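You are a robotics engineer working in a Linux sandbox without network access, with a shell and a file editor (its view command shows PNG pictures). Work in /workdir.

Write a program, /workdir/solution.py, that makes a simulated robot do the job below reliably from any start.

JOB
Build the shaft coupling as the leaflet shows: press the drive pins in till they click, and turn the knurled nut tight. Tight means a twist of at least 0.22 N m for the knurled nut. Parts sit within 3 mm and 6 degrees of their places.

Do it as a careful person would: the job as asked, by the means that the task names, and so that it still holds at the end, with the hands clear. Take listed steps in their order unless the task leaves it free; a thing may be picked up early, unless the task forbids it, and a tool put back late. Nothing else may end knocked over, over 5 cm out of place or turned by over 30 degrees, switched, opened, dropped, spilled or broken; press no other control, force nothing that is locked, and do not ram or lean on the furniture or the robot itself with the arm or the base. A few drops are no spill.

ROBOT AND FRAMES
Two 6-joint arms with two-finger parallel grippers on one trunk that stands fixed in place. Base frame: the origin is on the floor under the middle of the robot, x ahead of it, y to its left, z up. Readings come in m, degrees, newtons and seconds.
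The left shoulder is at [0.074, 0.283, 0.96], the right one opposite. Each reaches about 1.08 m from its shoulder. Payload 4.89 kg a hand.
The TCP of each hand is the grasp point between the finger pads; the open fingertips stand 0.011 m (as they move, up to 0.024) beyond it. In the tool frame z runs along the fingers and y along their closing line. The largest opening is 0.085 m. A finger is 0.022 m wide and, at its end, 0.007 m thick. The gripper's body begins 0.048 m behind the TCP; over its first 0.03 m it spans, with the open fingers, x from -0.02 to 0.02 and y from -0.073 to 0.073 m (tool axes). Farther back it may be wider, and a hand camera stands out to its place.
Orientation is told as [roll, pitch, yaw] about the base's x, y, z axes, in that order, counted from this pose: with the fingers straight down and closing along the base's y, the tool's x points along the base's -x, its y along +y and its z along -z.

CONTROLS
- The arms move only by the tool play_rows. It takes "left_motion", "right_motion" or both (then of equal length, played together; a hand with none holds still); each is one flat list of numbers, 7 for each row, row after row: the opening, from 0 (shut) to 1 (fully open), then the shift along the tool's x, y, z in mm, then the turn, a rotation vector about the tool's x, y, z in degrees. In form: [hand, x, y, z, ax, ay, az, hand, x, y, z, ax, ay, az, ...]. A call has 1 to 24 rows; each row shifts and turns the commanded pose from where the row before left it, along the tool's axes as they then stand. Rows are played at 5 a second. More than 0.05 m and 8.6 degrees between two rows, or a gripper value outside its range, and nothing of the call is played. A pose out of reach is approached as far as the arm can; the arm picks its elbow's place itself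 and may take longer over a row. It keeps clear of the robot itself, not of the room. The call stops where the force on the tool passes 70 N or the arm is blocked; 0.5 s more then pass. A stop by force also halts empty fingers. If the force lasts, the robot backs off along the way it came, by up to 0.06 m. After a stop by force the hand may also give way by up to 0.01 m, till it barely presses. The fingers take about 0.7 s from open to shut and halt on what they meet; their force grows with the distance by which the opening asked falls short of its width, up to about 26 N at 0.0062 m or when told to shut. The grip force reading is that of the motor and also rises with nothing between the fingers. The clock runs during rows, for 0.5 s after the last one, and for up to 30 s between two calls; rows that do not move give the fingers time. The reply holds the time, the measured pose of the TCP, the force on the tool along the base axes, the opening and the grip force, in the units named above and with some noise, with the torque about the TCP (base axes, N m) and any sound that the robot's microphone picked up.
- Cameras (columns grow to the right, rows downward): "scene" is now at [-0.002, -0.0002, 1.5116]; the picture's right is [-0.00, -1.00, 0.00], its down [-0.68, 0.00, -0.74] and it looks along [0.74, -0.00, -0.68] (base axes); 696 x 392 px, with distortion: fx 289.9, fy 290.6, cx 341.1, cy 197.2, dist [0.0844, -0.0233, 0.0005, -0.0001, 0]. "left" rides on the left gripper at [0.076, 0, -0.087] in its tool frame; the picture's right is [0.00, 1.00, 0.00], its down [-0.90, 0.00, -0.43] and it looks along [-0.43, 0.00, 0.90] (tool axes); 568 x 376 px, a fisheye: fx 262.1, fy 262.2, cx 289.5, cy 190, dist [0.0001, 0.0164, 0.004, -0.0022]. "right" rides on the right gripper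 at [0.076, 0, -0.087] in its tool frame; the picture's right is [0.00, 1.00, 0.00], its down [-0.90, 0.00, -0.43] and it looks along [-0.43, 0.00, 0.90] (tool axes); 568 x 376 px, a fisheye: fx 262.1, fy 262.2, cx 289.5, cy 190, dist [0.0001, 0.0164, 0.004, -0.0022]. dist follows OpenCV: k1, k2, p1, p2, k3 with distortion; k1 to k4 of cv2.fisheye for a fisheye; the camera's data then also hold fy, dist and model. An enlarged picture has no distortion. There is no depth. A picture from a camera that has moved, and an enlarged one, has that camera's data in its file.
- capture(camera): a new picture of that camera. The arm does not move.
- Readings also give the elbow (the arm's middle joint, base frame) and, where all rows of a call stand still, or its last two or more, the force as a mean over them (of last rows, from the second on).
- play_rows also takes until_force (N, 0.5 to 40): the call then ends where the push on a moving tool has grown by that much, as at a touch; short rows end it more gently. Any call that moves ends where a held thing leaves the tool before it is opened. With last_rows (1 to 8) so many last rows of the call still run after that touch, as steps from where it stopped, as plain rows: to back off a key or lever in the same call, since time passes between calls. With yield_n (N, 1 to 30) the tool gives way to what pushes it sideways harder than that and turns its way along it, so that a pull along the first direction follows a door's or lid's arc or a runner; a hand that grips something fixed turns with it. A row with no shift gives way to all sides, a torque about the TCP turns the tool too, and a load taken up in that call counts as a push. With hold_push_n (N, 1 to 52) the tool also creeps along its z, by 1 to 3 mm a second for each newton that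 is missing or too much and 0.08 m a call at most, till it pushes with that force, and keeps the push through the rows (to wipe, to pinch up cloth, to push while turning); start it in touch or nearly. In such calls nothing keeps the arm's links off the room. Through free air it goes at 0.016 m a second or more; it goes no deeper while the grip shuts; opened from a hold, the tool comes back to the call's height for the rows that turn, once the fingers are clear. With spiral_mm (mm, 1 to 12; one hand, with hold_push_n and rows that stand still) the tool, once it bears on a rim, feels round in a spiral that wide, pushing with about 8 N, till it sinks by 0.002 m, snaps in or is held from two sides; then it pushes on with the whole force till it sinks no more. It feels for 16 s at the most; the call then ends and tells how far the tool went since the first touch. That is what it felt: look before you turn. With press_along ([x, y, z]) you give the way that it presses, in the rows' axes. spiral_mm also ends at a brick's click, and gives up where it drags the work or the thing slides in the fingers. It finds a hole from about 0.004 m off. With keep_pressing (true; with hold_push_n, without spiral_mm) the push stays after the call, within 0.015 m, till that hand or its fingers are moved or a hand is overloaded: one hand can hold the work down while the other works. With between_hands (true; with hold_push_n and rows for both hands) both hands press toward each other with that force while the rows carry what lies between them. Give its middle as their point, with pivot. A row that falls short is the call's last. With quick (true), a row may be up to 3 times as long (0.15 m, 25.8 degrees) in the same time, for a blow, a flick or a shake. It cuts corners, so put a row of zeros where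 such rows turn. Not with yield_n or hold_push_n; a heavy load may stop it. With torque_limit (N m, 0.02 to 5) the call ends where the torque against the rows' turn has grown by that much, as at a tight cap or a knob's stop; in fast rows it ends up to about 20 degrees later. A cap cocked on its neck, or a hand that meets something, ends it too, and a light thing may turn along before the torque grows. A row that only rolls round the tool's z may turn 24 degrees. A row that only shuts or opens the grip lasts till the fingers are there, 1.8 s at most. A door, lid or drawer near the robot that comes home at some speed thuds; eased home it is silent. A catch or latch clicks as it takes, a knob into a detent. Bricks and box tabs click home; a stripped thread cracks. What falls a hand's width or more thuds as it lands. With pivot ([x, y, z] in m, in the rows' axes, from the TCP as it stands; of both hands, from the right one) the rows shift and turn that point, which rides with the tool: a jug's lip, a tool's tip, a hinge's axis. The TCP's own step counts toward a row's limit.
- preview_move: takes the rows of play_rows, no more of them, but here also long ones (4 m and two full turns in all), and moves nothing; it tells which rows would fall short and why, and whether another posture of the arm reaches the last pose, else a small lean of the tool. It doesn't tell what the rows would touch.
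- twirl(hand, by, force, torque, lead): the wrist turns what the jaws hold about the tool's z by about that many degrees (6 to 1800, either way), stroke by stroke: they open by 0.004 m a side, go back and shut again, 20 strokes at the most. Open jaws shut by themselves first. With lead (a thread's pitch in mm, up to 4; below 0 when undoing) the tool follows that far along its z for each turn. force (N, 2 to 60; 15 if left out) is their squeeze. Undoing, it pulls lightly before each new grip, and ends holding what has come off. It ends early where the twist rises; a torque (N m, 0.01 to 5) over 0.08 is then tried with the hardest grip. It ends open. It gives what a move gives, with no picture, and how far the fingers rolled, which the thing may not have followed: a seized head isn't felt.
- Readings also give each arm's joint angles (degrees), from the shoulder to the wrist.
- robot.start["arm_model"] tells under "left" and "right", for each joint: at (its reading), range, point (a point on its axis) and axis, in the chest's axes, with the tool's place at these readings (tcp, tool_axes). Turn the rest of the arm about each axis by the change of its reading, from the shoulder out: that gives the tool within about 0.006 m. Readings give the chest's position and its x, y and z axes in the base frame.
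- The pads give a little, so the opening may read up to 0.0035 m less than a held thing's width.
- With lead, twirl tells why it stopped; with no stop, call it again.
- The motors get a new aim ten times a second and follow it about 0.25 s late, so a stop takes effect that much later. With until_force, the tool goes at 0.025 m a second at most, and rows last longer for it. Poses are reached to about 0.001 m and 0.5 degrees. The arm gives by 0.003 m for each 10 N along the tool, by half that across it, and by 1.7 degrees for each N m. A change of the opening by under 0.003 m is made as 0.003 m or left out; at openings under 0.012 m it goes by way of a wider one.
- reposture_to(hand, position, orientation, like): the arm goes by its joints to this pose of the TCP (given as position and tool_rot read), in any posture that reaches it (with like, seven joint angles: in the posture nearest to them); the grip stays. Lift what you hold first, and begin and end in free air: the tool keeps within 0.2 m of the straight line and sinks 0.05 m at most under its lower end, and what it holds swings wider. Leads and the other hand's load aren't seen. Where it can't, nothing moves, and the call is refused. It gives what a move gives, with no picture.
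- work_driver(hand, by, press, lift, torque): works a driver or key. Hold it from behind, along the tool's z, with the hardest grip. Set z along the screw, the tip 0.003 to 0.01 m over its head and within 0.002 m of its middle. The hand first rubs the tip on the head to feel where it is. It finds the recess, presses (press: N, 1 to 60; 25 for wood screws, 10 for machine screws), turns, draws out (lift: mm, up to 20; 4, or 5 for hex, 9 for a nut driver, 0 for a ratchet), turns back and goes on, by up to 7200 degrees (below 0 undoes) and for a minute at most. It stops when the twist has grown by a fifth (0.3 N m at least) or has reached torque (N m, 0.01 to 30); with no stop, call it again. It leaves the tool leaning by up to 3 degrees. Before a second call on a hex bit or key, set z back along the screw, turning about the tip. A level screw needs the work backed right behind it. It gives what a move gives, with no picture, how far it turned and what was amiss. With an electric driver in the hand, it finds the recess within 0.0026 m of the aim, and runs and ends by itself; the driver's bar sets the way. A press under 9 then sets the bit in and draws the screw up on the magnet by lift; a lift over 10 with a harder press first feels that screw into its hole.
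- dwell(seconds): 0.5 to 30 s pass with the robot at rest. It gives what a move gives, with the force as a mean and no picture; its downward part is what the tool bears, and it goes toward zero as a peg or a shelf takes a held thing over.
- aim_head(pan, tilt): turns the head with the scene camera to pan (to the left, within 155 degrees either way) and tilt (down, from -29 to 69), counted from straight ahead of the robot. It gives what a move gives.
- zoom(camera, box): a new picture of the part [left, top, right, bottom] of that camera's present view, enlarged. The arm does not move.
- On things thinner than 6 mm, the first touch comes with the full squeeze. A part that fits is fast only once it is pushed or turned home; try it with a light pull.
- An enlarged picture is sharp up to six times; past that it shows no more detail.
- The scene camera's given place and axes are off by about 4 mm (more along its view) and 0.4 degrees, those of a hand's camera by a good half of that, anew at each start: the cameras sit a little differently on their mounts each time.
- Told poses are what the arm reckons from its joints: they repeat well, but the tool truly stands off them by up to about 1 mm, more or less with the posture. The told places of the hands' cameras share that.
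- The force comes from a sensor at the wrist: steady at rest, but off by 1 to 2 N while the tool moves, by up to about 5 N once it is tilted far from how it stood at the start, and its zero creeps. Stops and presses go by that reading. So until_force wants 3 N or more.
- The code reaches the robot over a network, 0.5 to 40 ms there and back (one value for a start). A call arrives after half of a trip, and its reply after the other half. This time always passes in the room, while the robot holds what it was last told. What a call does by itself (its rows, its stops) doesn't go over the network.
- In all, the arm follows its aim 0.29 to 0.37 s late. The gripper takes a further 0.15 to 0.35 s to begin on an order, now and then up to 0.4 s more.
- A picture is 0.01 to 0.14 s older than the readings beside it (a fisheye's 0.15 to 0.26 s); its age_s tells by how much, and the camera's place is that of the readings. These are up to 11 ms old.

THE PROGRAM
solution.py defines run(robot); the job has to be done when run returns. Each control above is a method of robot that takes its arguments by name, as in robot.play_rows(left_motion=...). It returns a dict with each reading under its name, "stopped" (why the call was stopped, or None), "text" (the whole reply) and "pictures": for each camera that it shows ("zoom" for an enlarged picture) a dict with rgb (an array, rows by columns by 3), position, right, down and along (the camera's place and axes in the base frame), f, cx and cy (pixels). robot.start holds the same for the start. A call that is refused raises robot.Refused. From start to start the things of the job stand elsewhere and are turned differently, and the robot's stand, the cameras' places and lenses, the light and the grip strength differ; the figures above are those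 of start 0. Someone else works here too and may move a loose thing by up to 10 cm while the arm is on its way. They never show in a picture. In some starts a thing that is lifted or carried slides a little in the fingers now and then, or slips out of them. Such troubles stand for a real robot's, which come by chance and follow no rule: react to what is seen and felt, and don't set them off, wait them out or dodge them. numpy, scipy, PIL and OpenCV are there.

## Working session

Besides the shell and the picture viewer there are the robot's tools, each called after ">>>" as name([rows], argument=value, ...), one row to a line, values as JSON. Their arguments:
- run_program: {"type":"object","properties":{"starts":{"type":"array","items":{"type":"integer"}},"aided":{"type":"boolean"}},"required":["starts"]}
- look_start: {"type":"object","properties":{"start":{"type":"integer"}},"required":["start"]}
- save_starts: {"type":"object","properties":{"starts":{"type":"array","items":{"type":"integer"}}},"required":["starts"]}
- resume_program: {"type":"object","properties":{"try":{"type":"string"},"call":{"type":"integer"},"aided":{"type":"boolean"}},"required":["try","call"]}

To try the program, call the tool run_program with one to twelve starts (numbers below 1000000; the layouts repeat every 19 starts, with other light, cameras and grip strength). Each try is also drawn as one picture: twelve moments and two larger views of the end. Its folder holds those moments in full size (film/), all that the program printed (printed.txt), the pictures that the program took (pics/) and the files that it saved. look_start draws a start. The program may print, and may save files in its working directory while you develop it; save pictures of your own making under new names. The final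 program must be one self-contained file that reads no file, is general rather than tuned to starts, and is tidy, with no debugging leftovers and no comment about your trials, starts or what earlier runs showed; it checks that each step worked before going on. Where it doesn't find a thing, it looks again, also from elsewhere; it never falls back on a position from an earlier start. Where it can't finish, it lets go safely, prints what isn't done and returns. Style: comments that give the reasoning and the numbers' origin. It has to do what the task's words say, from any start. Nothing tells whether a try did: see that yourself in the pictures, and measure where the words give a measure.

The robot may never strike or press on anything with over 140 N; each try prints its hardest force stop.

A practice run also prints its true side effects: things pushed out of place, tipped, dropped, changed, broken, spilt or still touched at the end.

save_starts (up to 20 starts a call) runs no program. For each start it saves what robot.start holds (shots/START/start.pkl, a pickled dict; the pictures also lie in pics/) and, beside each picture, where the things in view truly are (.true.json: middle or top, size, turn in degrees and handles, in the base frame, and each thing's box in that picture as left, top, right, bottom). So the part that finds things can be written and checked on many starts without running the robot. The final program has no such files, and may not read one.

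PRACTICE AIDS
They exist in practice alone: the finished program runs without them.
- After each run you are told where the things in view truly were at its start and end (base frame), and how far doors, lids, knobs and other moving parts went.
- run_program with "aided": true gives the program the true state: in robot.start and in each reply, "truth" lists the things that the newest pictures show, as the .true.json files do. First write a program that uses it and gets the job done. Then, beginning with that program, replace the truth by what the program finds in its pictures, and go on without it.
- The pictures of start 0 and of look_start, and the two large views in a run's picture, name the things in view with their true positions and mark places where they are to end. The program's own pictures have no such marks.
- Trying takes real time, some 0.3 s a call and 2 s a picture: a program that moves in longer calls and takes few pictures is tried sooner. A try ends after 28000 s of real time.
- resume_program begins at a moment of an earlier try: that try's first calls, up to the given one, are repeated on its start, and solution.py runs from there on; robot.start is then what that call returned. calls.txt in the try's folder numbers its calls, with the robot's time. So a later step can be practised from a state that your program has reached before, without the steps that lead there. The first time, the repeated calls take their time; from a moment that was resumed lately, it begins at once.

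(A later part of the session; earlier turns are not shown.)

```bash
cd /workdir && cat src/f_job.py
```

```text
# ---------------------------------------------------------------- the job


TIGHT = 0.33  # N m: half as much again as the job's 0.22, for the wrist sensor's creep
PITCH = 1.75  # mm: the coarse thread of the 12 mm shaft
# The least agreement of the edges for a part to count as seated: some two thirds of what a good look
# gives. Polished steel mirrors its surroundings and gives least.
PLAIN_TO_SEE = {"rubber": 0.62, "brass": 0.5, "grey": 0.38}
SLIP = "left the tool"  # the robot's words when a held thing slips


class Lost(Exception):
    """The part has left the fingers."""


def around(point, half, below=0.0, above=0.0):
    """The corners of a level square about a point, at two heights."""
    return point + np.array(list(itertools.product((-half, half), (-half, half), (-below, above))))


class Job:
    def __init__(self, robot):
        self.robot, self.reading, self.heard = robot, dict(robot.start), ""
        self.arms = [Arm(self, hand) for hand in HANDS]
        self.bench = self.planner = None
        self.scene_shift, self.tight = np.zeros(3), False
        self.not_there = []  # parts that a close look did not bear out

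    def call(self, control, **arguments):
        reply = getattr(self.robot, control)(**arguments)
        self.reading.update(reply)
        self.heard += "".join(line for line in reply["text"].splitlines() if line.startswith("heard"))
        dev_call(self, control, arguments, reply)  # DEV
        return reply

    def run(self):
        self.set_up()
        for kind, count in NEEDED.items():
            # Beyond one move for each part, there are some for regrips and for parts that slip.
            for _ in range(count + 12):
                if self.bench.seats(kind):
                    self.advance(kind)
            if self.bench.seats(kind):
                raise Unfinished(f"a {kind} would not go in")

    def withdraw(self):
        """Sets down what is still held, and takes the hands clear."""
        for arm in self.arms:
            if arm.held:
                try:
                    self.put_aside(arm)
                except (Unfinished, Lost):
                    self.let_go_here(arm)
        self.park()

    def undone(self):
        if not (self.bench and self.bench.fitted):
            return dict(NEEDED)
        return {kind: len(self.bench.seats(kind)) for kind in NEEDED if self.bench.seats(kind)}

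    # ------------------------------------------------------------ getting about

    def park(self, but=None):
        """Takes the arms beside the trunk, off the bench and out of the head camera's view."""
        for arm in self.arms:
            if arm is not but and not arm.parked:
                goal = pose([0.42, 0.56 * arm.kinematics.side, 1.0], FINGERS_DOWN)
                if self.planner:
                    self.travel(arm, goal)
                else:
                    arm.move(*arm.way(arm.T, goal))
                arm.parked = True

    def travel(self, arm, goal):
        if arm.parked:
            self.park(but=arm)
            arm.parked = False

        def go():
            poses = self.planner.route(arm, goal)
            if poses is None:
                raise Unfinished("there is no clear way for the arm")
            return arm.move(*poses)

        if stopped := self.carry(arm, go):
            raise Unfinished(f"the arm was stopped on its way: {stopped}")

    def carry(self, arm, move, tries=4):
        """Makes a move, and returns why it was stopped; raises Lost if the held part is gone. The pads
        give, so the opening reads up to 3.5 mm under a held part's width. The soft bush is held so
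        lightly that the robot may take it for slipped; if a look shows it there, the move goes on."""
        for _ in range(tries):
            stopped = move()
            slipped = arm.held and SLIP in (stopped or "")
            if arm.held and arm.opening < arm.width - 4.5 * MM or slipped and not STEPS[arm.held.kind].squeeze:
                raise Lost
            if not slipped:
                break
            self.measure_held(arm)
        return stopped

    def shift(self, arm, goal, tries=4, **options):
        """Carries the held part straight to a pose."""
        return self.carry(arm, lambda: arm.move(goal, **options), tries)

    # ------------------------------------------------------------ looking

    def scene(self):
        """The bench from the head: an overview and six enlarged tiles, at about 1 mm a pixel."""
        self.park()
        camera = self.call("capture", camera="scene")["pictures"]["scene"]
        T = pose(camera["position"], np.array([camera["right"], camera["down"], camera["along"]]).T)

        def tile(xs, ys, height):
            corners = np.array(list(itertools.product(xs, ys, (USUAL_BENCH, USUAL_BENCH + height))))
            return self.call("zoom", camera="scene", box=picture_box(camera, T, corners))["pictures"]["zoom"]

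        overview = tile((0.5, 1.15), (-0.55, 0.55), 0.36)
        tiles = [tile(xs, (y - 0.22, y + 0.22), 0.05) for xs in ((0.8, 1.15), (0.55, 0.83)) for y in (-0.42, 0.42, 0)]
        view = View(stitch(overview, tiles, 1300))
        view.set_mount(pose(self.scene_shift @ view.told[:3, :3]))
        return view

    def set_up(self):
        self.call("aim_head", pan=0, tilt=43)
        view = self.scene()
        bench = self.bench = Bench(view)
        self.planner = Planner(bench, self.arms)
        seen_from_head = bench.base.foot.copy()
        for arm in self.arms:
            self.calibrate(arm)
        # The hands have measured the base and felt its height; that sets the head camera right.
        self.scene_shift = bench.base.foot - seen_from_head
        view.set_mount(pose(self.scene_shift @ view.told[:3, :3]))
        bench.height = bench.base.foot[2] + SHAPES["base"].foot - MAT
        bench.map_furniture(view)
        bench.survey(view)
        dev_view(self, view, "scene")  # DEV
        for kind, count in NEEDED.items():
            spots = [HOLE_CIRCLE * heading(60 * k) for k in range(6)] if count == 6 else [np.zeros(3)]
            bench.free_seats += [Part(kind, bench.base.T @ pose(spot + STEPS[kind].seat * Z)) for spot in spots]

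    def calibrate(self, arm):
        """Finds how the hand's camera really sits, from pictures of the base with the wrist turned
        three ways, and from feeling the height of the base's face."""
        bench, sightings = self.bench, []
        for spin in (-100, 0, 100):
            T = self.planner.viewpoint(arm, bench.base.foot + 0.02 * Z, 0.125, spin)
            if T is not None:
                self.travel(arm, T)
                view = arm.look(around(bench.base.foot, 0.085, 0.02, 0.03))
                if self.measure_coupling(view, 0.025, loosely=True):
                    points, normals, _ = view.outline([bench.base])
                    found, pixels = view.match(points, normals, 2)
                    sightings.append((view, apply(inverse(bench.base.T), points[found]), pixels[found], normals[found]))
        if len(sightings) < 2:
            raise Unfinished(f"the {arm.hand} hand's camera does not find the base flange")
        start = pose([*bench.base.foot[:2], self.feel_face(arm)], bench.base.T[:3, :3])

        def unpack(x):
            return pose(x[:3] * MM, rot(x[3:6])), start @ pose(x[6:9] * MM, rot(x[9] * Z))

        def errors(x):
            mount, base = unpack(x)
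            result = []
            for (view, points, pixels, normals), arm_error in zip(sightings, x[10:].reshape(-1, 3)):
                view.set_mount(mount)
                result.append(((view.project(apply(base, points) + arm_error * MM) - pixels) * normals).sum(1))
            return np.concatenate(result)

        # Slacks from the manual: the mount is off by 2.5 mm and 0.25 degrees, the arm by under 1 mm.
        slack = np.array([2.5] * 3 + [0.25] * 3 + [10, 10, 0.15, 2] + [0.3] * 3 * len(sightings))
        x = np.zeros(len(slack))
        for spread in (30, 1):
            x = robust_fit(errors, x, slack, spread)
        arm.mount, base = unpack(x)
        bench.move_coupling(base @ inverse(bench.base.T))
        dbg("calibrated", arm.hand, x.round(2), bench.base.foot.round(4), "rms", np.median(np.abs(errors(x))))  # DEV

    def feel_face(self, arm):
        """Touches the base's face between two holes with the shut fingers; returns its height."""
        bench, options = self.bench, []
        for k, tilt, side in itertools.product(range(6), (0, 10, 20), (0, 180)):
            R = bench.base.T[:3, :3] @ rot(Z * (30 + 60 * k)) @ rot(Y * tilt) @ rot(Z * side) @ FINGERS_DOWN
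            T = pose(apply(bench.base.T, 46 * MM * heading(30 + 60 * k)) + 0.018 * Z - tip_reach(0) * R[:, 2], R)
            cost = self.planner.crowding(arm, T, 0, bench.things(), 4 * MM)
            if cost < np.inf and arm.kinematics.solve(shifted(T, 0.08 * Z)):
                options.append((cost + tilt + self.planner.detour(arm, T), T))
        if not options:
            return bench.base.foot[2]
        T = min(options, key=lambda option: option[0])[1]
        arm.grip(0.0)
        self.travel(arm, shifted(T, 0.08 * Z))
        arm.move(T, step=0.02, rest=0)
        touched = arm.move(shifted(T, -0.04 * Z), step=1 * MM, until_force=3)
        height = apply(arm.T, HandModel.points(0)[0])[:, 2].min()
        dbg("touch", bool(touched), height, arm.force, arm.opening)  # DEV
        arm.move(shifted(T, 0.08 * Z), step=0.02, rest=0)
        arm.grip(FULL_OPENING)
        if not touched:
            raise Unfinished("the base flange is not where the cameras see it")
        return height

    def measure_coupling(self, view, span=4 * MM, hiders=(), loosely=False):
        """Sets the coupling where this view shows it: the arm's own error changes with its posture."""
        parts = self.bench.coupling()
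        shift = pose(view.search(parts, span, hiders)[1])
        for slack in [(5, 5, 5, 0, 0, 2)] * 2 * loosely + [(1.5, 1.5, 0.7, 0, 0, 0.3)]:
            shift = view.refine([part.moved(shift) for part in parts], slack, hiders) @ shift
        score = view.score([part.moved(shift) for part in parts], hiders)
        dbg("coupling", "%.2f" % score, ((apply(shift, parts[0].foot) - parts[0].foot) / MM).round(2), rotvec(shift[:3, :3]).round(2))  # DEV
        seen = score > 0.3 and len(view.outline(parts, hiders)[0]) > 120
        if seen:
            self.bench.move_coupling(shift)
        return seen

    def measure_held(self, arm):
        """Sets the held part where a close look shows it, and returns by how much its ends have moved.
        Most likely it is where it was or has slid straight down, so that is tried first."""
        T, hiders = arm.T, self.bench.coupling()
        part, closing = arm.held.moved(T), T[:3, 1]
        view = arm.look(np.vstack(part.hulls(9 * MM)))
        level = unit(np.cross(closing, Z))
        frame = np.array([level, closing, np.cross(level, closing)]).T
        best, found = 0.25, None
        likely = [(0, sunk, 2) for sunk in (0, 3, 6, 9)]
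        for swung, sunk, span in likely + [(swung, 3, 10) for swung in (0, -7, 7, -14, 14, -21, 21, -30, 30)]:
            if best > 0.8 and span > 2:
                break
            guess = part.moved(shifted(turned(np.eye(4), rot(closing * swung), T[:3, 3] + 0.018 * T[:3, 2]), -sunk * MM * Z))
            guess = guess.moved(pose(view.search([guess], span * MM, hiders, ways=(frame[:, 0], frame[:, 2]))[1]))
            for _ in range(2):
                slack = (0.25 * span, 0.4, 2, 0.5, 3, 2 * len(part.shape.holes))
                guess = guess.moved(view.refine([guess], slack, hiders, frame=frame))
            score = view.score([guess], hiders) - 0.003 * abs(swung) - 0.012 * gap(guess.middle, part.middle) / MM
            if score > best:
                best, found = score, guess
        if found is None:
            dbg("held not seen", best)  # DEV
            dev_view(self, view, "held", arm)  # DEV
            if STEPS[part.kind].squeeze:
                raise Lost
            return 0.0  # the opening shows that a hard part is still there
        dbg("held", "%.2f" % best, ((found.middle - part.middle) @ T[:3, :3] / MM).round(1), (rotvec(found.T[:3, :3] @ part.T[:3, :3].T) @ T[:3, :3]).round(1))  # DEV
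        arm.held = found.moved(inverse(T))
        dev_view(self, view, "held", arm)  # DEV
        return np.linalg.norm(found.middle - part.middle) + np.linalg.norm(found.axis - part.axis) * part.radius

    def sight(self, arm, part):
        """The part as a close look shows it, or None if it is not there."""
        bench = self.bench
        view = arm.look(around(part.middle, 0.035 + part.shape.radius * 0.75, 0.01, 0.01))
        if part.perched:
            bench.loose.remove(part)
            bench.perch(view, [(part.moved(pose(dz * MM * Z)), 0) for dz in (0, -4, 4)])
        else:
            bench.survey(view)
        near = [other for other in bench.loose if other.kind == part.kind and gap(other.middle, part.middle) < 0.03]
        dev_view(self, view, "sight")  # DEV
        if near:
            found = min(near, key=lambda other: gap(other.middle, part.middle))
            others, turn = bench.things(but=[found, bench.mat]), 3 * (is_lying(found) or len(found.shape.holes) > 0)
            found.T = view.refine([found], (1, 1, 0.5, 0, 0, turn), others) @ found.T
            dbg("sight", "%.2f" % view.score([found], others), found.middle.round(3), ((found.middle - part.middle) / MM).round(1), found.axis.round(2), dev_truth(self, found))  # DEV
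            if view.score([found], others) > 0.22:
                return found
            bench.loose.remove(found)
        dbg("not there")  # DEV
        self.not_there.append(part)
        return None

    def look_around(self, arm, point):
        """Surveys the bench round the point, as far as someone may have moved a part."""
        view = arm.look(around(point, 0.15))
        self.bench.survey(view)
        dev_view(self, view, "around")  # DEV

    def missing(self, kind):
        return len(self.bench.seats(kind)) > sum(part.kind == kind for part in self.bench.loose)

    def find(self, kind):
        """Looks from one place after another until all parts of that kind are accounted for: from
        the head, closely at the coupling and at all that is unexplained, then all over the bench."""
        bench = self.bench
        view = self.scene()
        bench.survey(view)
        # From the head, a shadow or a corner can pass for a part; it is not followed up twice.
        bench.loose = [part for part in bench.loose if not any(
            part.kind == other.kind and gap(part.middle, other.middle) < 0.015 for other in self.not_there)]
        dev_view(self, view, "scene")  # DEV
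        close = [(thing.middle, 0.125, spin) for spin in (0, 110, -110) for thing in [bench.base, *bench.strange]]
        wide = [(np.array([x, y, bench.height]), 0.2, 0) for y in np.linspace(-0.52, 0.52, 5) for x in (0.68, 0.95)]
        for point, distance, spin in close + wide:
            if not self.missing(kind):
                return
            arm = min(self.arms, key=lambda arm: gap(arm.kinematics.root, point) + 0.1 * arm.parked)
            T = self.planner.viewpoint(arm, point, distance, spin)
            if T is None or self.planner.route(arm, T) is None:
                continue
            self.travel(arm, T)
            view = arm.look(around(point, 0.08 if distance < 0.2 else 0.15, 0.02, 0.02))
            bench.survey(view)
            if gap(point, bench.base.foot) < 0.01 and self.measure_coupling(view):
                for seat in bench.seats(kind):
                    self.check_seat(view, seat)
            if self.missing(kind) and distance < 0.2:
                bench.hunt(view, kind, point, 0.075)
            dev_view(self, view, "find")  # DEV

    # ------------------------------------------------------------ one part

    def advance(self, kind):
        """Makes one move toward getting another part of that kind on to its seat."""
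        if self.missing(kind):
            self.find(kind)
        if not self.bench.seats(kind):
            return
        plan = self.planner.choose(kind)
        if plan is None:
            # What is known of the bench may be stale: someone else works here too.
            self.bench.strange = []
            self.bench.loose = [part for part in self.bench.loose if part.kind != kind]
            self.find(kind)
            plan = self.planner.choose(kind)
        if plan is None:
            raise Unfinished(f"no {kind} is to be seen where a hand can take it")
        dbg("==", kind, plan.arm.hand, "tilt", plan.tilt, "cost %.1f" % plan.cost, plan.part.middle.round(3), "" if plan.places[0] in self.bench.free_seats else "SPOT %s" % plan.places[0].foot.round(3))  # DEV
        try:
            if self.pick(plan):
                self.put(plan.arm, plan.places)
        except Lost:
            dbg("LOST at", plan.arm.T[:3, 3].round(3))  # DEV
            self.rise(plan.arm)
            self.call("dwell", seconds=3)  # a part that fell may still be rolling
            self.look_around(plan.arm, np.array([*plan.arm.T[:2, 3], self.bench.height]))

    def rise(self, arm):
        """Opens a little, and goes straight up to where the hand can open wide."""
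        arm.held = None
        arm.grip(arm.width + RELEASE_PLAY)
        up = self.planner.hover(arm, arm.T, self.bench.things())
        arm.move(shifted(arm.T, 0.06 * Z) if up is None else up, step=0.012, rest=0)
        arm.grip(FULL_OPENING)

    def pick(self, plan):
        """Looks at the part from just above, grips it and lifts it; False if that came to nothing."""
        arm, kind, bench, planner = plan.arm, plan.part.kind, self.bench, self.planner
        self.travel(arm, planner.hover(arm, plan.T, bench.things(but=[plan.part])))
        arm.grip(FULL_OPENING)
        part = self.sight(arm, plan.part)
        if part is None:
            self.look_around(arm, plan.part.middle)
            return False
        plan = planner.plan(part, plan.places, [arm], [plan.tilt])
        if plan is None:
            dbg("no plan after sight")  # DEV
            return False
        above = planner.hover(arm, plan.T, bench.things(but=[part]))
        arm.asked = plan.width + play(part)
        self.travel(arm, above)
        if arm.move(plan.T, step=5 * MM, rest=1, until_force=8) and arm.T[2, 3] > plan.T[2, 3] + 3 * MM:
            dbg("BUMP", ((arm.T[:3, 3] - plan.T[:3, 3]) / MM).round(1))  # DEV
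            arm.move(above, step=0.012)
            return False
        arm.settle(plan.T, (0.5 if kind == "knurled nut" else 1.2) * MM)
        held, arm.width = part.moved(inverse(arm.T)), plan.width
        arm.grip(STEPS[kind].squeeze)
        dbg("gripped", arm.opening, self.reading[arm.hand + "_gripper_force"], ((arm.T[:3, 3] - plan.T[:3, 3]) / MM).round(1), arm.force)  # DEV
        if is_askew(part):  # it may have swivelled between the pads
            arm.width = max(arm.opening, STEPS[kind].squeeze + 2 * MM, 0.01)
        if not -4.5 * MM < arm.opening - arm.width < 2 * MM:
            dbg("BAD GRIP")  # DEV
            arm.grip(max(arm.opening, plan.width) + RELEASE_PLAY)
            arm.move(above, step=0.012)
            return False
        bench.loose.remove(part)
        arm.held = held.moved(pose([0, -held.middle[1], 0]))  # the fingers centre it
        if gap(part.middle, bench.base.foot) < 0.01:  # it has to come off the shaft first
            if kind == "knurled nut":
                self.tight = False
                self.twirl(arm, -1, force=26)
            above = shifted(arm.T, Z * (bench.base.foot[2] + bench.base.shape.top + 0.015 - arm.held.moved(arm.T).lowest()))
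        self.shift(arm, above, step=0.01, rest=0)
        return True

    def put(self, arm, places):
        """Takes the held part to one of the places, or else sets it down where there is room."""
        bench, planner = self.bench, self.planner
        for _ in range(5):
            _, place, T, short = planner.best_place(arm, arm.held, arm.width, places)
            if place is None:
                break
            if place not in bench.free_seats:
                if self.set_down(arm, place, T):
                    return
                continue
            over = shifted(T, planner.approach(place) * Z)
            # The hub would hide the base from the camera, so it stops short to look.
            stops = [shifted(over, -d * heading(azimuth(over[:3, 0]))) for d in (0.06, 0.04) if len(place.shape.holes)]
            self.travel(arm, next((stop for stop in stops if planner.crowding(
                arm, stop, arm.width, bench.things(), 6 * MM, arm.held) < np.inf), over))
            if self.measure_held(arm) > 3 * MM:
                continue  # the grip has changed, so the plan is made anew
            view = arm.look(np.vstack([around(bench.base.foot, 0.05, 0, 0.02), around(place.foot, 0.02)]))
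            self.measure_coupling(view, hiders=[arm.held.moved(arm.T)])
            dev_view(self, view, "over", arm)  # DEV
            T = self.aligned(arm.held, T, place)
            try:
                on = self.insert(arm, T, short)
            except Lost:  # right over its seat, it may well have dropped on to it
                on = True
            if on:
                self.inspect(arm, place)
                return
            dbg("NOT IN")  # DEV
            self.shift(arm, shifted(T, planner.approach(place) * Z), step=0.01)
        self.put_aside(arm)

    def put_aside(self, arm):
        dbg("PUT ASIDE")  # DEV
        for spots in self.planner.spots(arm.held.moved(arm.T)):
            for _ in range(2):
                _, place, T, _ = self.planner.best_place(arm, arm.held, arm.width, spots)
                if place and self.set_down(arm, place, T):
                    return
        raise Unfinished(f"there is no room to set the {arm.held.kind} down")

    def let_go_here(self, arm):
        """The last resort: lowers the held part until it rests on something."""
        arm.move(shifted(arm.T, Z * (self.bench.height - arm.T[2, 3])), step=3 * MM, until_force=4)
        self.rise(arm)

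    def set_down(self, arm, place, T):
        """Stands or lays the held part on the bench; False if the grip or the bench has changed."""
        bench = self.bench
        self.travel(arm, shifted(T, self.planner.approach(place) * Z))
        slid = self.measure_held(arm)
        view = arm.look(around(place.middle, 0.06))
        view.hiders.append(arm.held.moved(arm.T))
        bench.survey(view)
        if slid > 3 * MM or clearance(place.skin(), bench.loose) < 0.012:
            return False
        T = self.aligned(arm.held, T, place)
        self.shift(arm, shifted(T, 3 * MM * Z), step=5 * MM, rest=0, until_force=8)
        arm.move(shifted(T, -2 * MM * Z), step=0.7 * MM, rest=0, until_force=3)
        bench.loose.append(place)
        self.rise(arm)
        return True

    @staticmethod
    def aligned(held, T, place):
        """The tool pose next to T that has the held part just at its place."""
        part = held.moved(T)
        R = swing(part.axis, place.axis)
        if len(part.shape.holes):
            R = rot(Z * wrap(azimuth(place.T[:3, 0]) - azimuth(R @ part.T[:3, 0]), 60)) @ R
        return shifted(turned(T, R, part.foot), place.foot - part.foot)

    def insert(self, arm, T, short):
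        """Lowers the held part on to its seat, where the tool is at T; False if it bears on a rim."""
        kind = arm.held.kind
        entry, soft = STEPS[kind].entry, STEPS[kind].squeeze > 0

        def left():
            return arm.T[2, 3] - T[2, 3]

        if gap(arm.T[:3, 3], T[:3, 3]) > 2 * MM:
            self.shift(arm, pose([*T[:2, 3], arm.T[2, 3]], T[:3, :3]), step=0.02, rest=0)
        mouth = shifted(T, (entry + 3 * MM) * Z)
        if self.shift(arm, mouth, step=5 * MM, rest=1, until_force=8) and left() > entry + 6 * MM:
            return False
        arm.settle(mouth, 0.6 * MM)
        self.heard = ""
        # The pin's tip has to spread the squeezed bush, which is felt as a touch but soon gives.
        for _ in range(4 if soft else 1):
            stopped = self.shift(arm, shifted(T, (short or -1 * MM) * Z), 1, step=2.5 * MM, rest=0, until_force=5)
            dbg("lowered", bool(stopped), "left %.1f" % (left() / MM), "short", short, "miss", ((arm.T[:2, 3] - T[:2, 3]) / MM).round(1), arm.force, self.heard)  # DEV
            if arm.held.moved(arm.T).axis[2] < 0.99:  # it has caught on the rim and swung in the fingers
                return False
            if not stopped or left() < short + 2 * MM:
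                break
        if kind == "knurled nut":
            self.tighten(arm)
            return True
        if kind == "drive pin":
            # A pin snaps in at under 20 N. One that has stopped on the rim is first felt into its hole.
            for push, feel in ((22, left() > entry - 1 * MM), (30, True)):
                if "snap" not in self.heard:
                    self.press(arm, push, feel)
            return "snap" in self.heard or left() < 1.5 * MM
        if stopped and left() > entry - 3 * MM:
            self.press(arm, 10, True)
        return left() < entry - 3 * MM

    def press(self, arm, push, feel):
        z0 = arm.T[2, 3]  # DEV
        options = dict(hold_push_n=push, press_along=[float(v) for v in -Z @ arm.T[:3, :3]])
        self.carry(arm, lambda: arm.play([np.zeros(6)] * 8, **options, **({"spiral_mm": 3} if feel else {})))
        dbg("pressed", push, feel, "%.1f" % ((arm.T[2, 3] - z0) / MM), arm.force, self.heard)  # DEV

    def twirl(self, arm, way, **options):
        """Turns the nut until the robot has a reason to stop, and returns that. A call lasts a minute,
        some three turns; the thread takes seven."""
        for _ in range(5):
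            stopped = self.call("twirl", hand=arm.hand, by=way * 1080, lead=way * PITCH, **options)["stopped"]
            dbg("twirl", self.reading["fingers rolled"], stopped)  # DEV
            if stopped:
                return stopped
        return ""

    def tighten(self, arm):
        for _ in range(2):
            if not self.tight:
                self.tight = "torque asked" in self.twirl(arm, 1, force=20, torque=TIGHT)
        arm.width = arm.opening - RELEASE_PLAY  # the call ends with the jaws open

    def inspect(self, arm, seat):
        """Lets go of a part on its seat, and looks how it sits. A pin's click is proof enough."""
        clicked = seat.kind == "drive pin" and "snap" in self.heard
        self.rise(arm)
        view = arm.look(np.vstack([seat.skin(), around(self.bench.base.foot, 0.05, 0, 0.02), around(seat.foot, 0.02)]))
        self.measure_coupling(view, hiders=[seat])
        if not self.check_seat(view, seat) and clicked:
            self.bench.fit_in(seat, seat)
        dev_view(self, view, "inspect")  # DEV

    def check_seat(self, view, seat):
        """Counts a part as fitted if it is seen home on that seat, and, if it is the nut, is tight."""
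        coupling, entry = self.bench.coupling(), STEPS[seat.kind].entry
        part = seat.moved(pose(Z * entry / 2))
        part = part.moved(pose(view.search([part], entry / 2 + 2 * MM, coupling, ways=(Z, 0.02 * X))[1]))
        part = part.moved(view.refine([part], (0.3, 0.3, 2, 0, 0, len(part.shape.holes)), coupling))
        score, high = view.score([part], coupling), part.foot[2] - seat.foot[2]
        dbg("inspect", "%.2f" % score, ((part.foot - seat.foot) / MM).round(1))  # DEV
        # The job allows 3 mm; the camera is good to about 1 mm.
        home = score > PLAIN_TO_SEE[HUE_OF[seat.kind]] and abs(high) < 2 * MM
        if home and (self.tight or seat.kind != "knurled nut"):
            self.bench.fit_in(part.moved(pose(-high * Z)), seat)
        return seat not in self.bench.free_seats


def run(robot):
    job = Job(robot)
    for task in (job.run, job.withdraw):
        try:
            task()
        except Exception as why:  # whatever went wrong, the hands are still to be taken clear
            print("Stopped:", repr(why))
            dbg(__import__("traceback").format_exc())  # DEV
    undone = job.undone()
    print("Not done: " + ", ".join(f"{count} x {kind}" for kind, count in undone.items()) if undone else
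          f"The coupling is built, and its nut has been turned to {TIGHT} N m.")
```

```bash
cd /workdir && cat src/a_geometry.py
```

```text
import copy
import functools
import itertools
from collections import namedtuple

import cv2
import numpy as np
from scipy.optimize import least_squares
from scipy.spatial.transform import Rotation

MM = 1e-3
X, Y, Z = np.eye(3)
HANDS = ("left", "right")
FINGERS_DOWN = np.diag([-1.0, 1.0, -1.0])  # the tool's axes at roll = pitch = yaw = 0


class Unfinished(Exception):
    """The job cannot go on; the text says why."""


# ---------------------------------------------------------------- poses


def unit(v):
    return v / np.maximum(np.linalg.norm(v, axis=-1, keepdims=True), 1e-12)


def heading(degrees):
    return np.array([np.cos(np.radians(degrees)), np.sin(np.radians(degrees)), 0.0])


def azimuth(v):
    return np.degrees(np.arctan2(v[1], v[0]))


def wrap(degrees, period=360.0):
    return (degrees + period / 2) % period - period / 2


def rot(vector):
    """Rotation matrix of a rotation vector in degrees."""
    return cv2.Rodrigues(np.radians(np.asarray(vector, float)))[0]


def rotvec(R):
    return Rotation.from_matrix(R).as_rotvec(degrees=True)


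def swing(a, b):
    """The shortest rotation from direction a to direction b."""
    axis = np.cross(a, b)
    return rot(unit(axis) * np.degrees(np.arctan2(np.linalg.norm(axis), a @ b)))


def pose(p=(0, 0, 0), R=np.eye(3)):
    T = np.eye(4)
    T[:3, :3], T[:3, 3] = R, p
    return T


def inverse(T):
    return pose(-T[:3, :3].T @ T[:3, 3], T[:3, :3].T)


def apply(T, points):
    return points @ T[:3, :3].T + T[:3, 3]


def shifted(T, by):
    return pose(T[:3, 3] + by, T[:3, :3])


def turned(T, R, about):
    return pose(about + R @ (T[:3, 3] - about), R @ T[:3, :3])


def gap(a, b):
    """Level distance between two points."""
    return float(np.hypot(a[0] - b[0], a[1] - b[1]))


# ---------------------------------------------------------------- solids


class Box:
    def __init__(self, T, half):
        self.T, self.half = T, np.asarray(half, float)
        self.middle, self.radius = T[:3, 3], float(np.linalg.norm(self.half))

    @classmethod
    def between(cls, low, high):
        low, high = np.array(low) * MM, np.array(high) * MM
        return cls(pose((low + high) / 2), np.abs(high - low) / 2)

    def moved(self, T):
        return Box(T @ self.T, self.half)

    def distance(self, points):
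        d = np.abs((points - self.middle) @ self.T[:3, :3]) - self.half
        return np.linalg.norm(np.maximum(d, 0), axis=-1) + np.minimum(d.max(-1), 0)

    def hides(self, points, eye):
        start = (points - self.middle) @ self.T[:3, :3]
        way = (eye - points) @ self.T[:3, :3] + 1e-12
        a, b = (-self.half - start) / way, (self.half - start) / way
        enter, leave = np.minimum(a, b).max(1), np.maximum(a, b).min(1)
        return (enter < leave) & (leave > 0) & (enter < 1)

    def hulls(self, grow=0.0):
        return [apply(self.T, np.array(list(itertools.product((-1, 1), repeat=3))) * (self.half + grow))]

    def skin(self, spacing):
        grid = np.stack(np.meshgrid(*[np.linspace(-h, h, int(2 * h / spacing) + 2) for h in self.half]), -1)
        grid = grid.reshape(-1, 3)
        return apply(self.T, grid[(np.abs(grid) > self.half - 1e-9).any(1)])


def circle(radius, z, n, x=0.0, y=0.0):
    """Points on a level circle, and its tangents there."""
    a = np.linspace(0, 2 * np.pi, n, endpoint=False)
    return (np.c_[x + radius * np.cos(a), y + radius * np.sin(a), np.full(n, z)],
            np.c_[-np.sin(a), np.cos(a), np.zeros(n)])


HOLE_CIRCLE = 44 * MM  # radius on which the base's and the hub's six holes lie


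class Shape:
    """A turned part. Each profile lists (height, radius) in mm from the foot up: the outside,
    the bore, and the mouths of the six holes."""

    def __init__(self, outer, bore=(), holes=()):
        self.outer, self.bore, self.holes = (np.reshape(p, (-1, 2)) * MM for p in (outer, bore, holes))
        self.foot, self.top = self.outer[0, 0], self.outer[-1, 0]
        self.radius = self.outer[:, 1].max()
        self.walls = [(z0, z1, r0) for (z0, r0), (z1, r1) in zip(self.outer, self.outer[1:]) if r0 == r1]
        # For distances the part is a stack of drums that take in the chamfers at their ends.
        self.drums = [(max(self.foot, z0 - c0), min(self.top, z1 + c1), r) for z0, z1, r in self.walls
                      for c0, c1 in [(self._chamfer(z0, r, -1), self._chamfer(z1, r, 1))]]
        # Every corner of a profile is a circular edge between two faces.
        lines = [(np.zeros(3), self.outer, 1), (np.zeros(3), self.bore, -1)]
        lines += [(HOLE_CIRCLE * heading(60 * k), self.holes, -1) for k in range(6)]
        edges = []
        for centre, profile, way in lines:
            steps = unit(np.diff(profile, axis=0))
            faces = [(-1, 0) if profile is not self.holes else (0, way), *(way * np.c_[-steps[:, 1], steps[:, 0]]), (1, 0)]
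            for k, (z, r) in enumerate(profile):
                outward, tangents = circle(1, 0, int(np.clip(r / (0.18 * MM), 28, 100)))
                edges.append((centre + r * outward + z * Z, tangents,
                              np.stack([up * Z + out * outward for up, out in faces[k:k + 2]], 1)))
        self.points, self.tangents, self.faces = (np.concatenate(e) for e in zip(*edges))
        self.skin = np.vstack([circle(r, z, int(8 + r / MM))[0] for z0, z1, r in self.drums
                               for z in np.linspace(z0, z1, int((z1 - z0) / (8 * MM)) + 2)])

    def _chamfer(self, z, r, way):
        k = int(np.flatnonzero((self.outer[:, 0] == z) & (self.outer[:, 1] == r))[0]) + way
        return abs(self.outer[k, 0] - z) if 0 <= k < len(self.outer) else 0.0

    def contains(self, points):
        """Which points lie in the material, by more than a hair."""
        hair = 0.04 * MM
        r, z = np.hypot(points[..., 0], points[..., 1]), points[..., 2]
        heights = self.outer[:, 0] + 1e-9 * np.arange(len(self.outer))
        limit = np.minimum(*(np.interp(z + d, heights, self.outer[:, 1], 0, 0) for d in (-hair, hair)))
        inside = r < limit - hair
        if len(self.bore):
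            inside &= r > np.interp(z, *self.bore.T) + hair
        if len(self.holes):
            a = np.radians(wrap(np.degrees(np.arctan2(points[..., 1], points[..., 0])), 60))
            inside &= np.hypot(r * np.cos(a) - HOLE_CIRCLE, r * np.sin(a)) > np.interp(z, *self.holes.T) + hair
        return inside

    def edges(self, eye):
        """Points and tangents of all circular edges and of the walls' outlines as seen from eye,
        and which of them are contours: there the surface turns out of sight."""
        points, tangents = [self.points], [self.tangents]
        for z0, z1, r in self.walls:
            if np.hypot(*eye[:2]) > r:
                # Seen nearly end on, a wall's outline is short in the picture and counts for little.
                z = np.linspace(z0, z1, 2 + int((z1 - z0) / MM * np.hypot(*unit(eye)[:2])))
                for side in (-1, 1):
                    a = azimuth(eye) + side * np.degrees(np.arccos(r / np.hypot(*eye[:2])))
                    points.append(r * heading(a) + z[:, None] * Z)
                    tangents.append(np.tile(Z, (len(z), 1)))
        contour = np.ones(sum(map(len, points)), bool)
        contour[:len(self.points)] = (self.faces * (eye - self.points)[:, None]).sum(2).prod(1) < 0
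        return np.vstack(points), np.vstack(tangents), contour


def ring(radius, height, chamfer, bore, lead):
    return Shape([(0, radius - chamfer), (chamfer, radius), (height - chamfer, radius), (height, radius - chamfer)],
                 [(0, bore + lead), (lead, bore), (height - lead, bore), (height, bore + lead)])


# The parts' profiles, measured in enlarged pictures of the hand cameras. The base's heights
# count from the face of its flange.
SHAPES = {
    "base": Shape([(-18, 61), (-17, 62), (-1, 62), (0, 61), (0, 10), (50, 10), (52, 8), (52, 6), (71.5, 6),
                   (72.5, 5), (75, 5)], holes=[(-0.8, 5.3), (0, 6.1)]),
    "drive pin": Shape([(0, 4), (1, 5), (12, 5), (12, 7.6), (12.4, 8), (15.6, 8), (16, 7.6), (16, 6), (38, 6),
                        (40, 4)]),
    "rubber bush": ring(11, 22, 1.5, 6.3, 1),
    "spacer ring": ring(19, 10, 0.6, 10.3, 1),
    "hub flange": Shape([(0, 61.4), (0.6, 62), (11.4, 62), (12, 61.4), (12, 25), (13, 24), (35, 24), (36, 23)],
                        [(0, 15.8), (1.5, 14.3), (35.2, 14.3), (36, 15.1)], [(11.4, 11.5), (12, 12.1)]),
    "collared bush": Shape([(0, 13), (1, 14), (30, 14), (30, 19.4), (30.6, 20), (37.4, 20), (38, 19.4)],
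                           [(0, 11.5), (1.2, 10.3), (37.4, 10.3), (38, 10.9)]),
    "thick washer": ring(18, 9, 0.6, 6.4, 1),
    "knurled nut": ring(16.7, 16, 1.1, 6.2, 0.6),
}


class Part:
    """A turned part at a pose whose z runs from its foot to its top. A perched part rests on or
    against something else, not flat on the bench."""

    def __init__(self, kind, T, perched=False):
        self.kind, self.shape, self.T, self.perched = kind, SHAPES[kind], T, perched
        self.radius = float(np.hypot(self.shape.radius, (self.shape.top - self.shape.foot) / 2))

    @property
    def foot(self):
        return self.T[:3, 3]

    @property
    def axis(self):
        return self.T[:3, 2]

    @property
    def middle(self):
        return self.foot + self.axis * (self.shape.foot + self.shape.top) / 2

    def moved(self, T):
        return Part(self.kind, T @ self.T, self.perched)

    def skin(self):
        return apply(self.T, self.shape.skin)

    def lowest(self):
        return self.foot[2] + min(z * self.axis[2] - r * np.hypot(*self.axis[:2]) for z, r in self.shape.outer)

    def hulls(self, grow=0.0):
        return [apply(self.T, np.vstack([circle(r + grow, z, 24)[0] for z in (z0 - grow, z1 + grow)]))
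                for z0, z1, r in self.shape.drums]

    def distance(self, points):
        local = (points - self.foot) @ self.T[:3, :3]
        r, z = np.hypot(local[..., 0], local[..., 1]), local[..., 2]
        best = np.inf
        for z0, z1, radius in self.shape.drums:
            a, b = r - radius, np.maximum(z0 - z, z - z1)
            best = np.minimum(best, np.hypot(np.maximum(a, 0), np.maximum(b, 0)) + np.minimum(np.maximum(a, b), 0))
        return best

    def hides(self, points, eye):
        """Walks each line of sight through the part's bounding sphere, finely at first."""
        way = unit(eye - points)
        along = ((self.middle - points) * way).sum(1)
        reach2 = self.radius ** 2 - ((self.middle - points) ** 2).sum(1) + along ** 2
        reach = np.sqrt(np.maximum(reach2, 0))
        near = (reach2 > 0) & (along + reach > 0)
        t0, t1 = np.maximum(along - reach, 0)[near, None], (along + reach)[near, None]
        t = t0 + (t1 - t0) * np.linspace(0.03, 1, 36) ** 2
        walk = points[near, None] + way[near, None] * t[..., None]
        hidden = np.zeros(len(points), bool)
        hidden[near] = self.shape.contains((walk - self.foot) @ self.T[:3, :3]).any(1)
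        return hidden


def distances(points, things, most):
    """The least distance from the points to each of the things, up to most."""
    low, high = points.min(0), points.max(0)
    return [min(most, thing.distance(points).min())
            if np.linalg.norm(thing.middle - np.clip(thing.middle, low, high)) < thing.radius + most else most
            for thing in things]


def clearance(points, things, most=0.05):
    return min([most, *distances(points, things, most)])


# ---------------------------------------------------------------- the hand

FULL_OPENING = 0.085


def tip_reach(opening):
    """How far the fingertips stand beyond the TCP: they swing on links of 57.5 mm, which gives
    the 11 mm (open) to 24 mm that the manual names."""
    return np.sqrt(0.0575 ** 2 - (opening / 2 - 0.0057) ** 2) - 0.033


def hand_boxes(opening):
    """The gripper in its tool frame (mm; from the manual, and from side views of the hand)."""
    w, tip = opening / 2 / MM, tip_reach(opening) / MM

    def link(y0, z0, y1, z1, half_width):
        R = rot(X * -np.degrees(np.arctan2(y1 - y0, z1 - z0)))
        return Box(pose(np.array([0, y0 + y1, z0 + z1]) / 2 * MM, R),
                   np.array([half_width, 6, np.hypot(y1 - y0, z1 - z0) / 2]) * MM)

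    finger = [Box.between((-11, w, tip - 37.5), (11, w + 7, tip)),  # pad
              Box.between((-7.5, w + 7, tip - 40), (7.5, w + 13.5, tip - 6)),  # its backing
              Box.between((-13.5, w + 1, tip - 57), (13.5, w + 31, tip - 39)),  # knuckle
              link(13, -82, w + 6, tip - 52, 19.5), link(61, -84, w + 25, tip - 51, 13.5)]
    body = [Box.between((-18, -25, -70), (18, 25, -48)), Box.between((-18, -62, -100), (18, 62, -66)),
            Box.between((-52, -16, -120), (-30, 16, -82)),  # plug housing
            Box(pose(np.array([82, 0, -98]) * MM, rot(Y * -25.5)), np.array([17, 17, 17]) * MM),  # camera
            Box.between((35, -6, -120), (72, 6, -98))]  # its bracket
    return finger + [box.moved(pose(R=rot(Z * 180))) for box in finger] + body


OPEN_HAND = hand_boxes(FULL_OPENING)


class HandModel:
    """Point clouds of the gripper's surface, kept by opening to the millimetre."""

    clouds = {}

    @classmethod
    def points(cls, opening):
        key = round(opening / MM)
        if key not in cls.clouds:
            boxes = hand_boxes(key * MM)
            fine = [box.skin(6 * MM) for k, box in enumerate(boxes) if k in (0, 1, 5, 6)]
            coarse = [box.skin(13 * MM) for k, box in enumerate(boxes) if k not in (0, 1, 5, 6)]
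            barrel = [circle(38 * MM, z * MM, 16)[0] for z in range(-98, -243, -16)]
            cls.clouds[key] = np.vstack(fine), np.vstack(coarse + barrel)
        return cls.clouds[key]


class Kinematics:
    """Closed-form joints of one arm, in the posture in which the arms stand: elbow up, wrist
    behind the hand. The lengths come from the robot's own arm model."""

    def __init__(self, start, hand):
        model = start["arm_model"][hand]
        point, axis = np.array(model["point"]), np.array(model["axis"])
        self.root = point[0] + start["chest position"]
        self.side = -np.sign(axis[0][2])  # the two arms mirror each other
        self.limits = np.array(model["range"])[[0, 1, 3, 4, 5, 6]]
        across = axis[1]
        self.upper = np.linalg.norm(np.cross(point[3] - point[1], across))
        self.fore = np.linalg.norm(np.cross(point[4] - point[3], across))
        self.offset = (point[5] - point[0]) @ across
        self.elbow_offset = (point[4] - point[0]) @ across
        self.wrist = abs((point[6] - point[5]) @ axis[5])
        self.hand = abs((np.array(model["tcp"]) - point[5]) @ axis[6])

    def solve(self, T, margin=1.0):
        """(joint angles, centres of the wrist's and forearm's housings), or None. With margin 1
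        the elbow stays bent by 16 degrees and every joint 8 degrees off its stops."""
        z = T[:3, 2]
        wrist = T[:3, 3] - self.hand * z
        d = wrist - self.root
        if np.hypot(d[0], d[1]) < 0.25:
            return None
        plane = azimuth(d) - np.degrees(np.arcsin(self.offset / np.hypot(d[0], d[1])))
        out, across = heading(plane), heading(plane + 90)
        if abs(z @ across) > 0.9:  # too near the wrist's singular posture
            return None
        link = unit(np.cross(z, across))
        r, h = (d - self.wrist * link) @ out, (d - self.wrist * link)[2]
        cos_elbow = (r * r + h * h - self.upper ** 2 - self.fore ** 2) / (2 * self.upper * self.fore)
        if cos_elbow > np.cos(np.radians(16 * margin)):
            return None
        elbow = np.arccos(max(cos_elbow, -1))
        shoulder = np.arctan2(r, h) - np.arctan2(self.fore * np.sin(elbow), self.upper + self.fore * cos_elbow)
        q = np.degrees([-self.side * np.radians(plane), shoulder, elbow,
                        shoulder + elbow + np.arctan2(link[2], link @ out),
                        np.pi / 2 + self.side * np.arcsin(z @ across),
                        self.side * np.arctan2(np.cross(link, T[:3, 0]) @ z, -link @ T[:3, 0])])
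        if (q < self.limits[:, 0] + 8 * margin).any() or (q > self.limits[:, 1] - 8 * margin).any():
            return None
        first = wrist - self.wrist * link
        beside = first + (self.elbow_offset - self.offset) * across
        if q[4] > 100:  # the wrist folds the hand back beside its own housing, of some 65 mm radius
            housing = apply(inverse(T), np.linspace(first, beside + 0.06 * unit(beside - first), 8))
            if clearance(housing, OPEN_HAND, 0.1) < 0.095:
                return None
        bend = self.root + self.elbow_offset * across + self.upper * (np.sin(shoulder) * out + np.cos(shoulder) * Z)
        return q, np.vstack([wrist, first, (first + beside) / 2, np.linspace(beside, bend, 5)])
```

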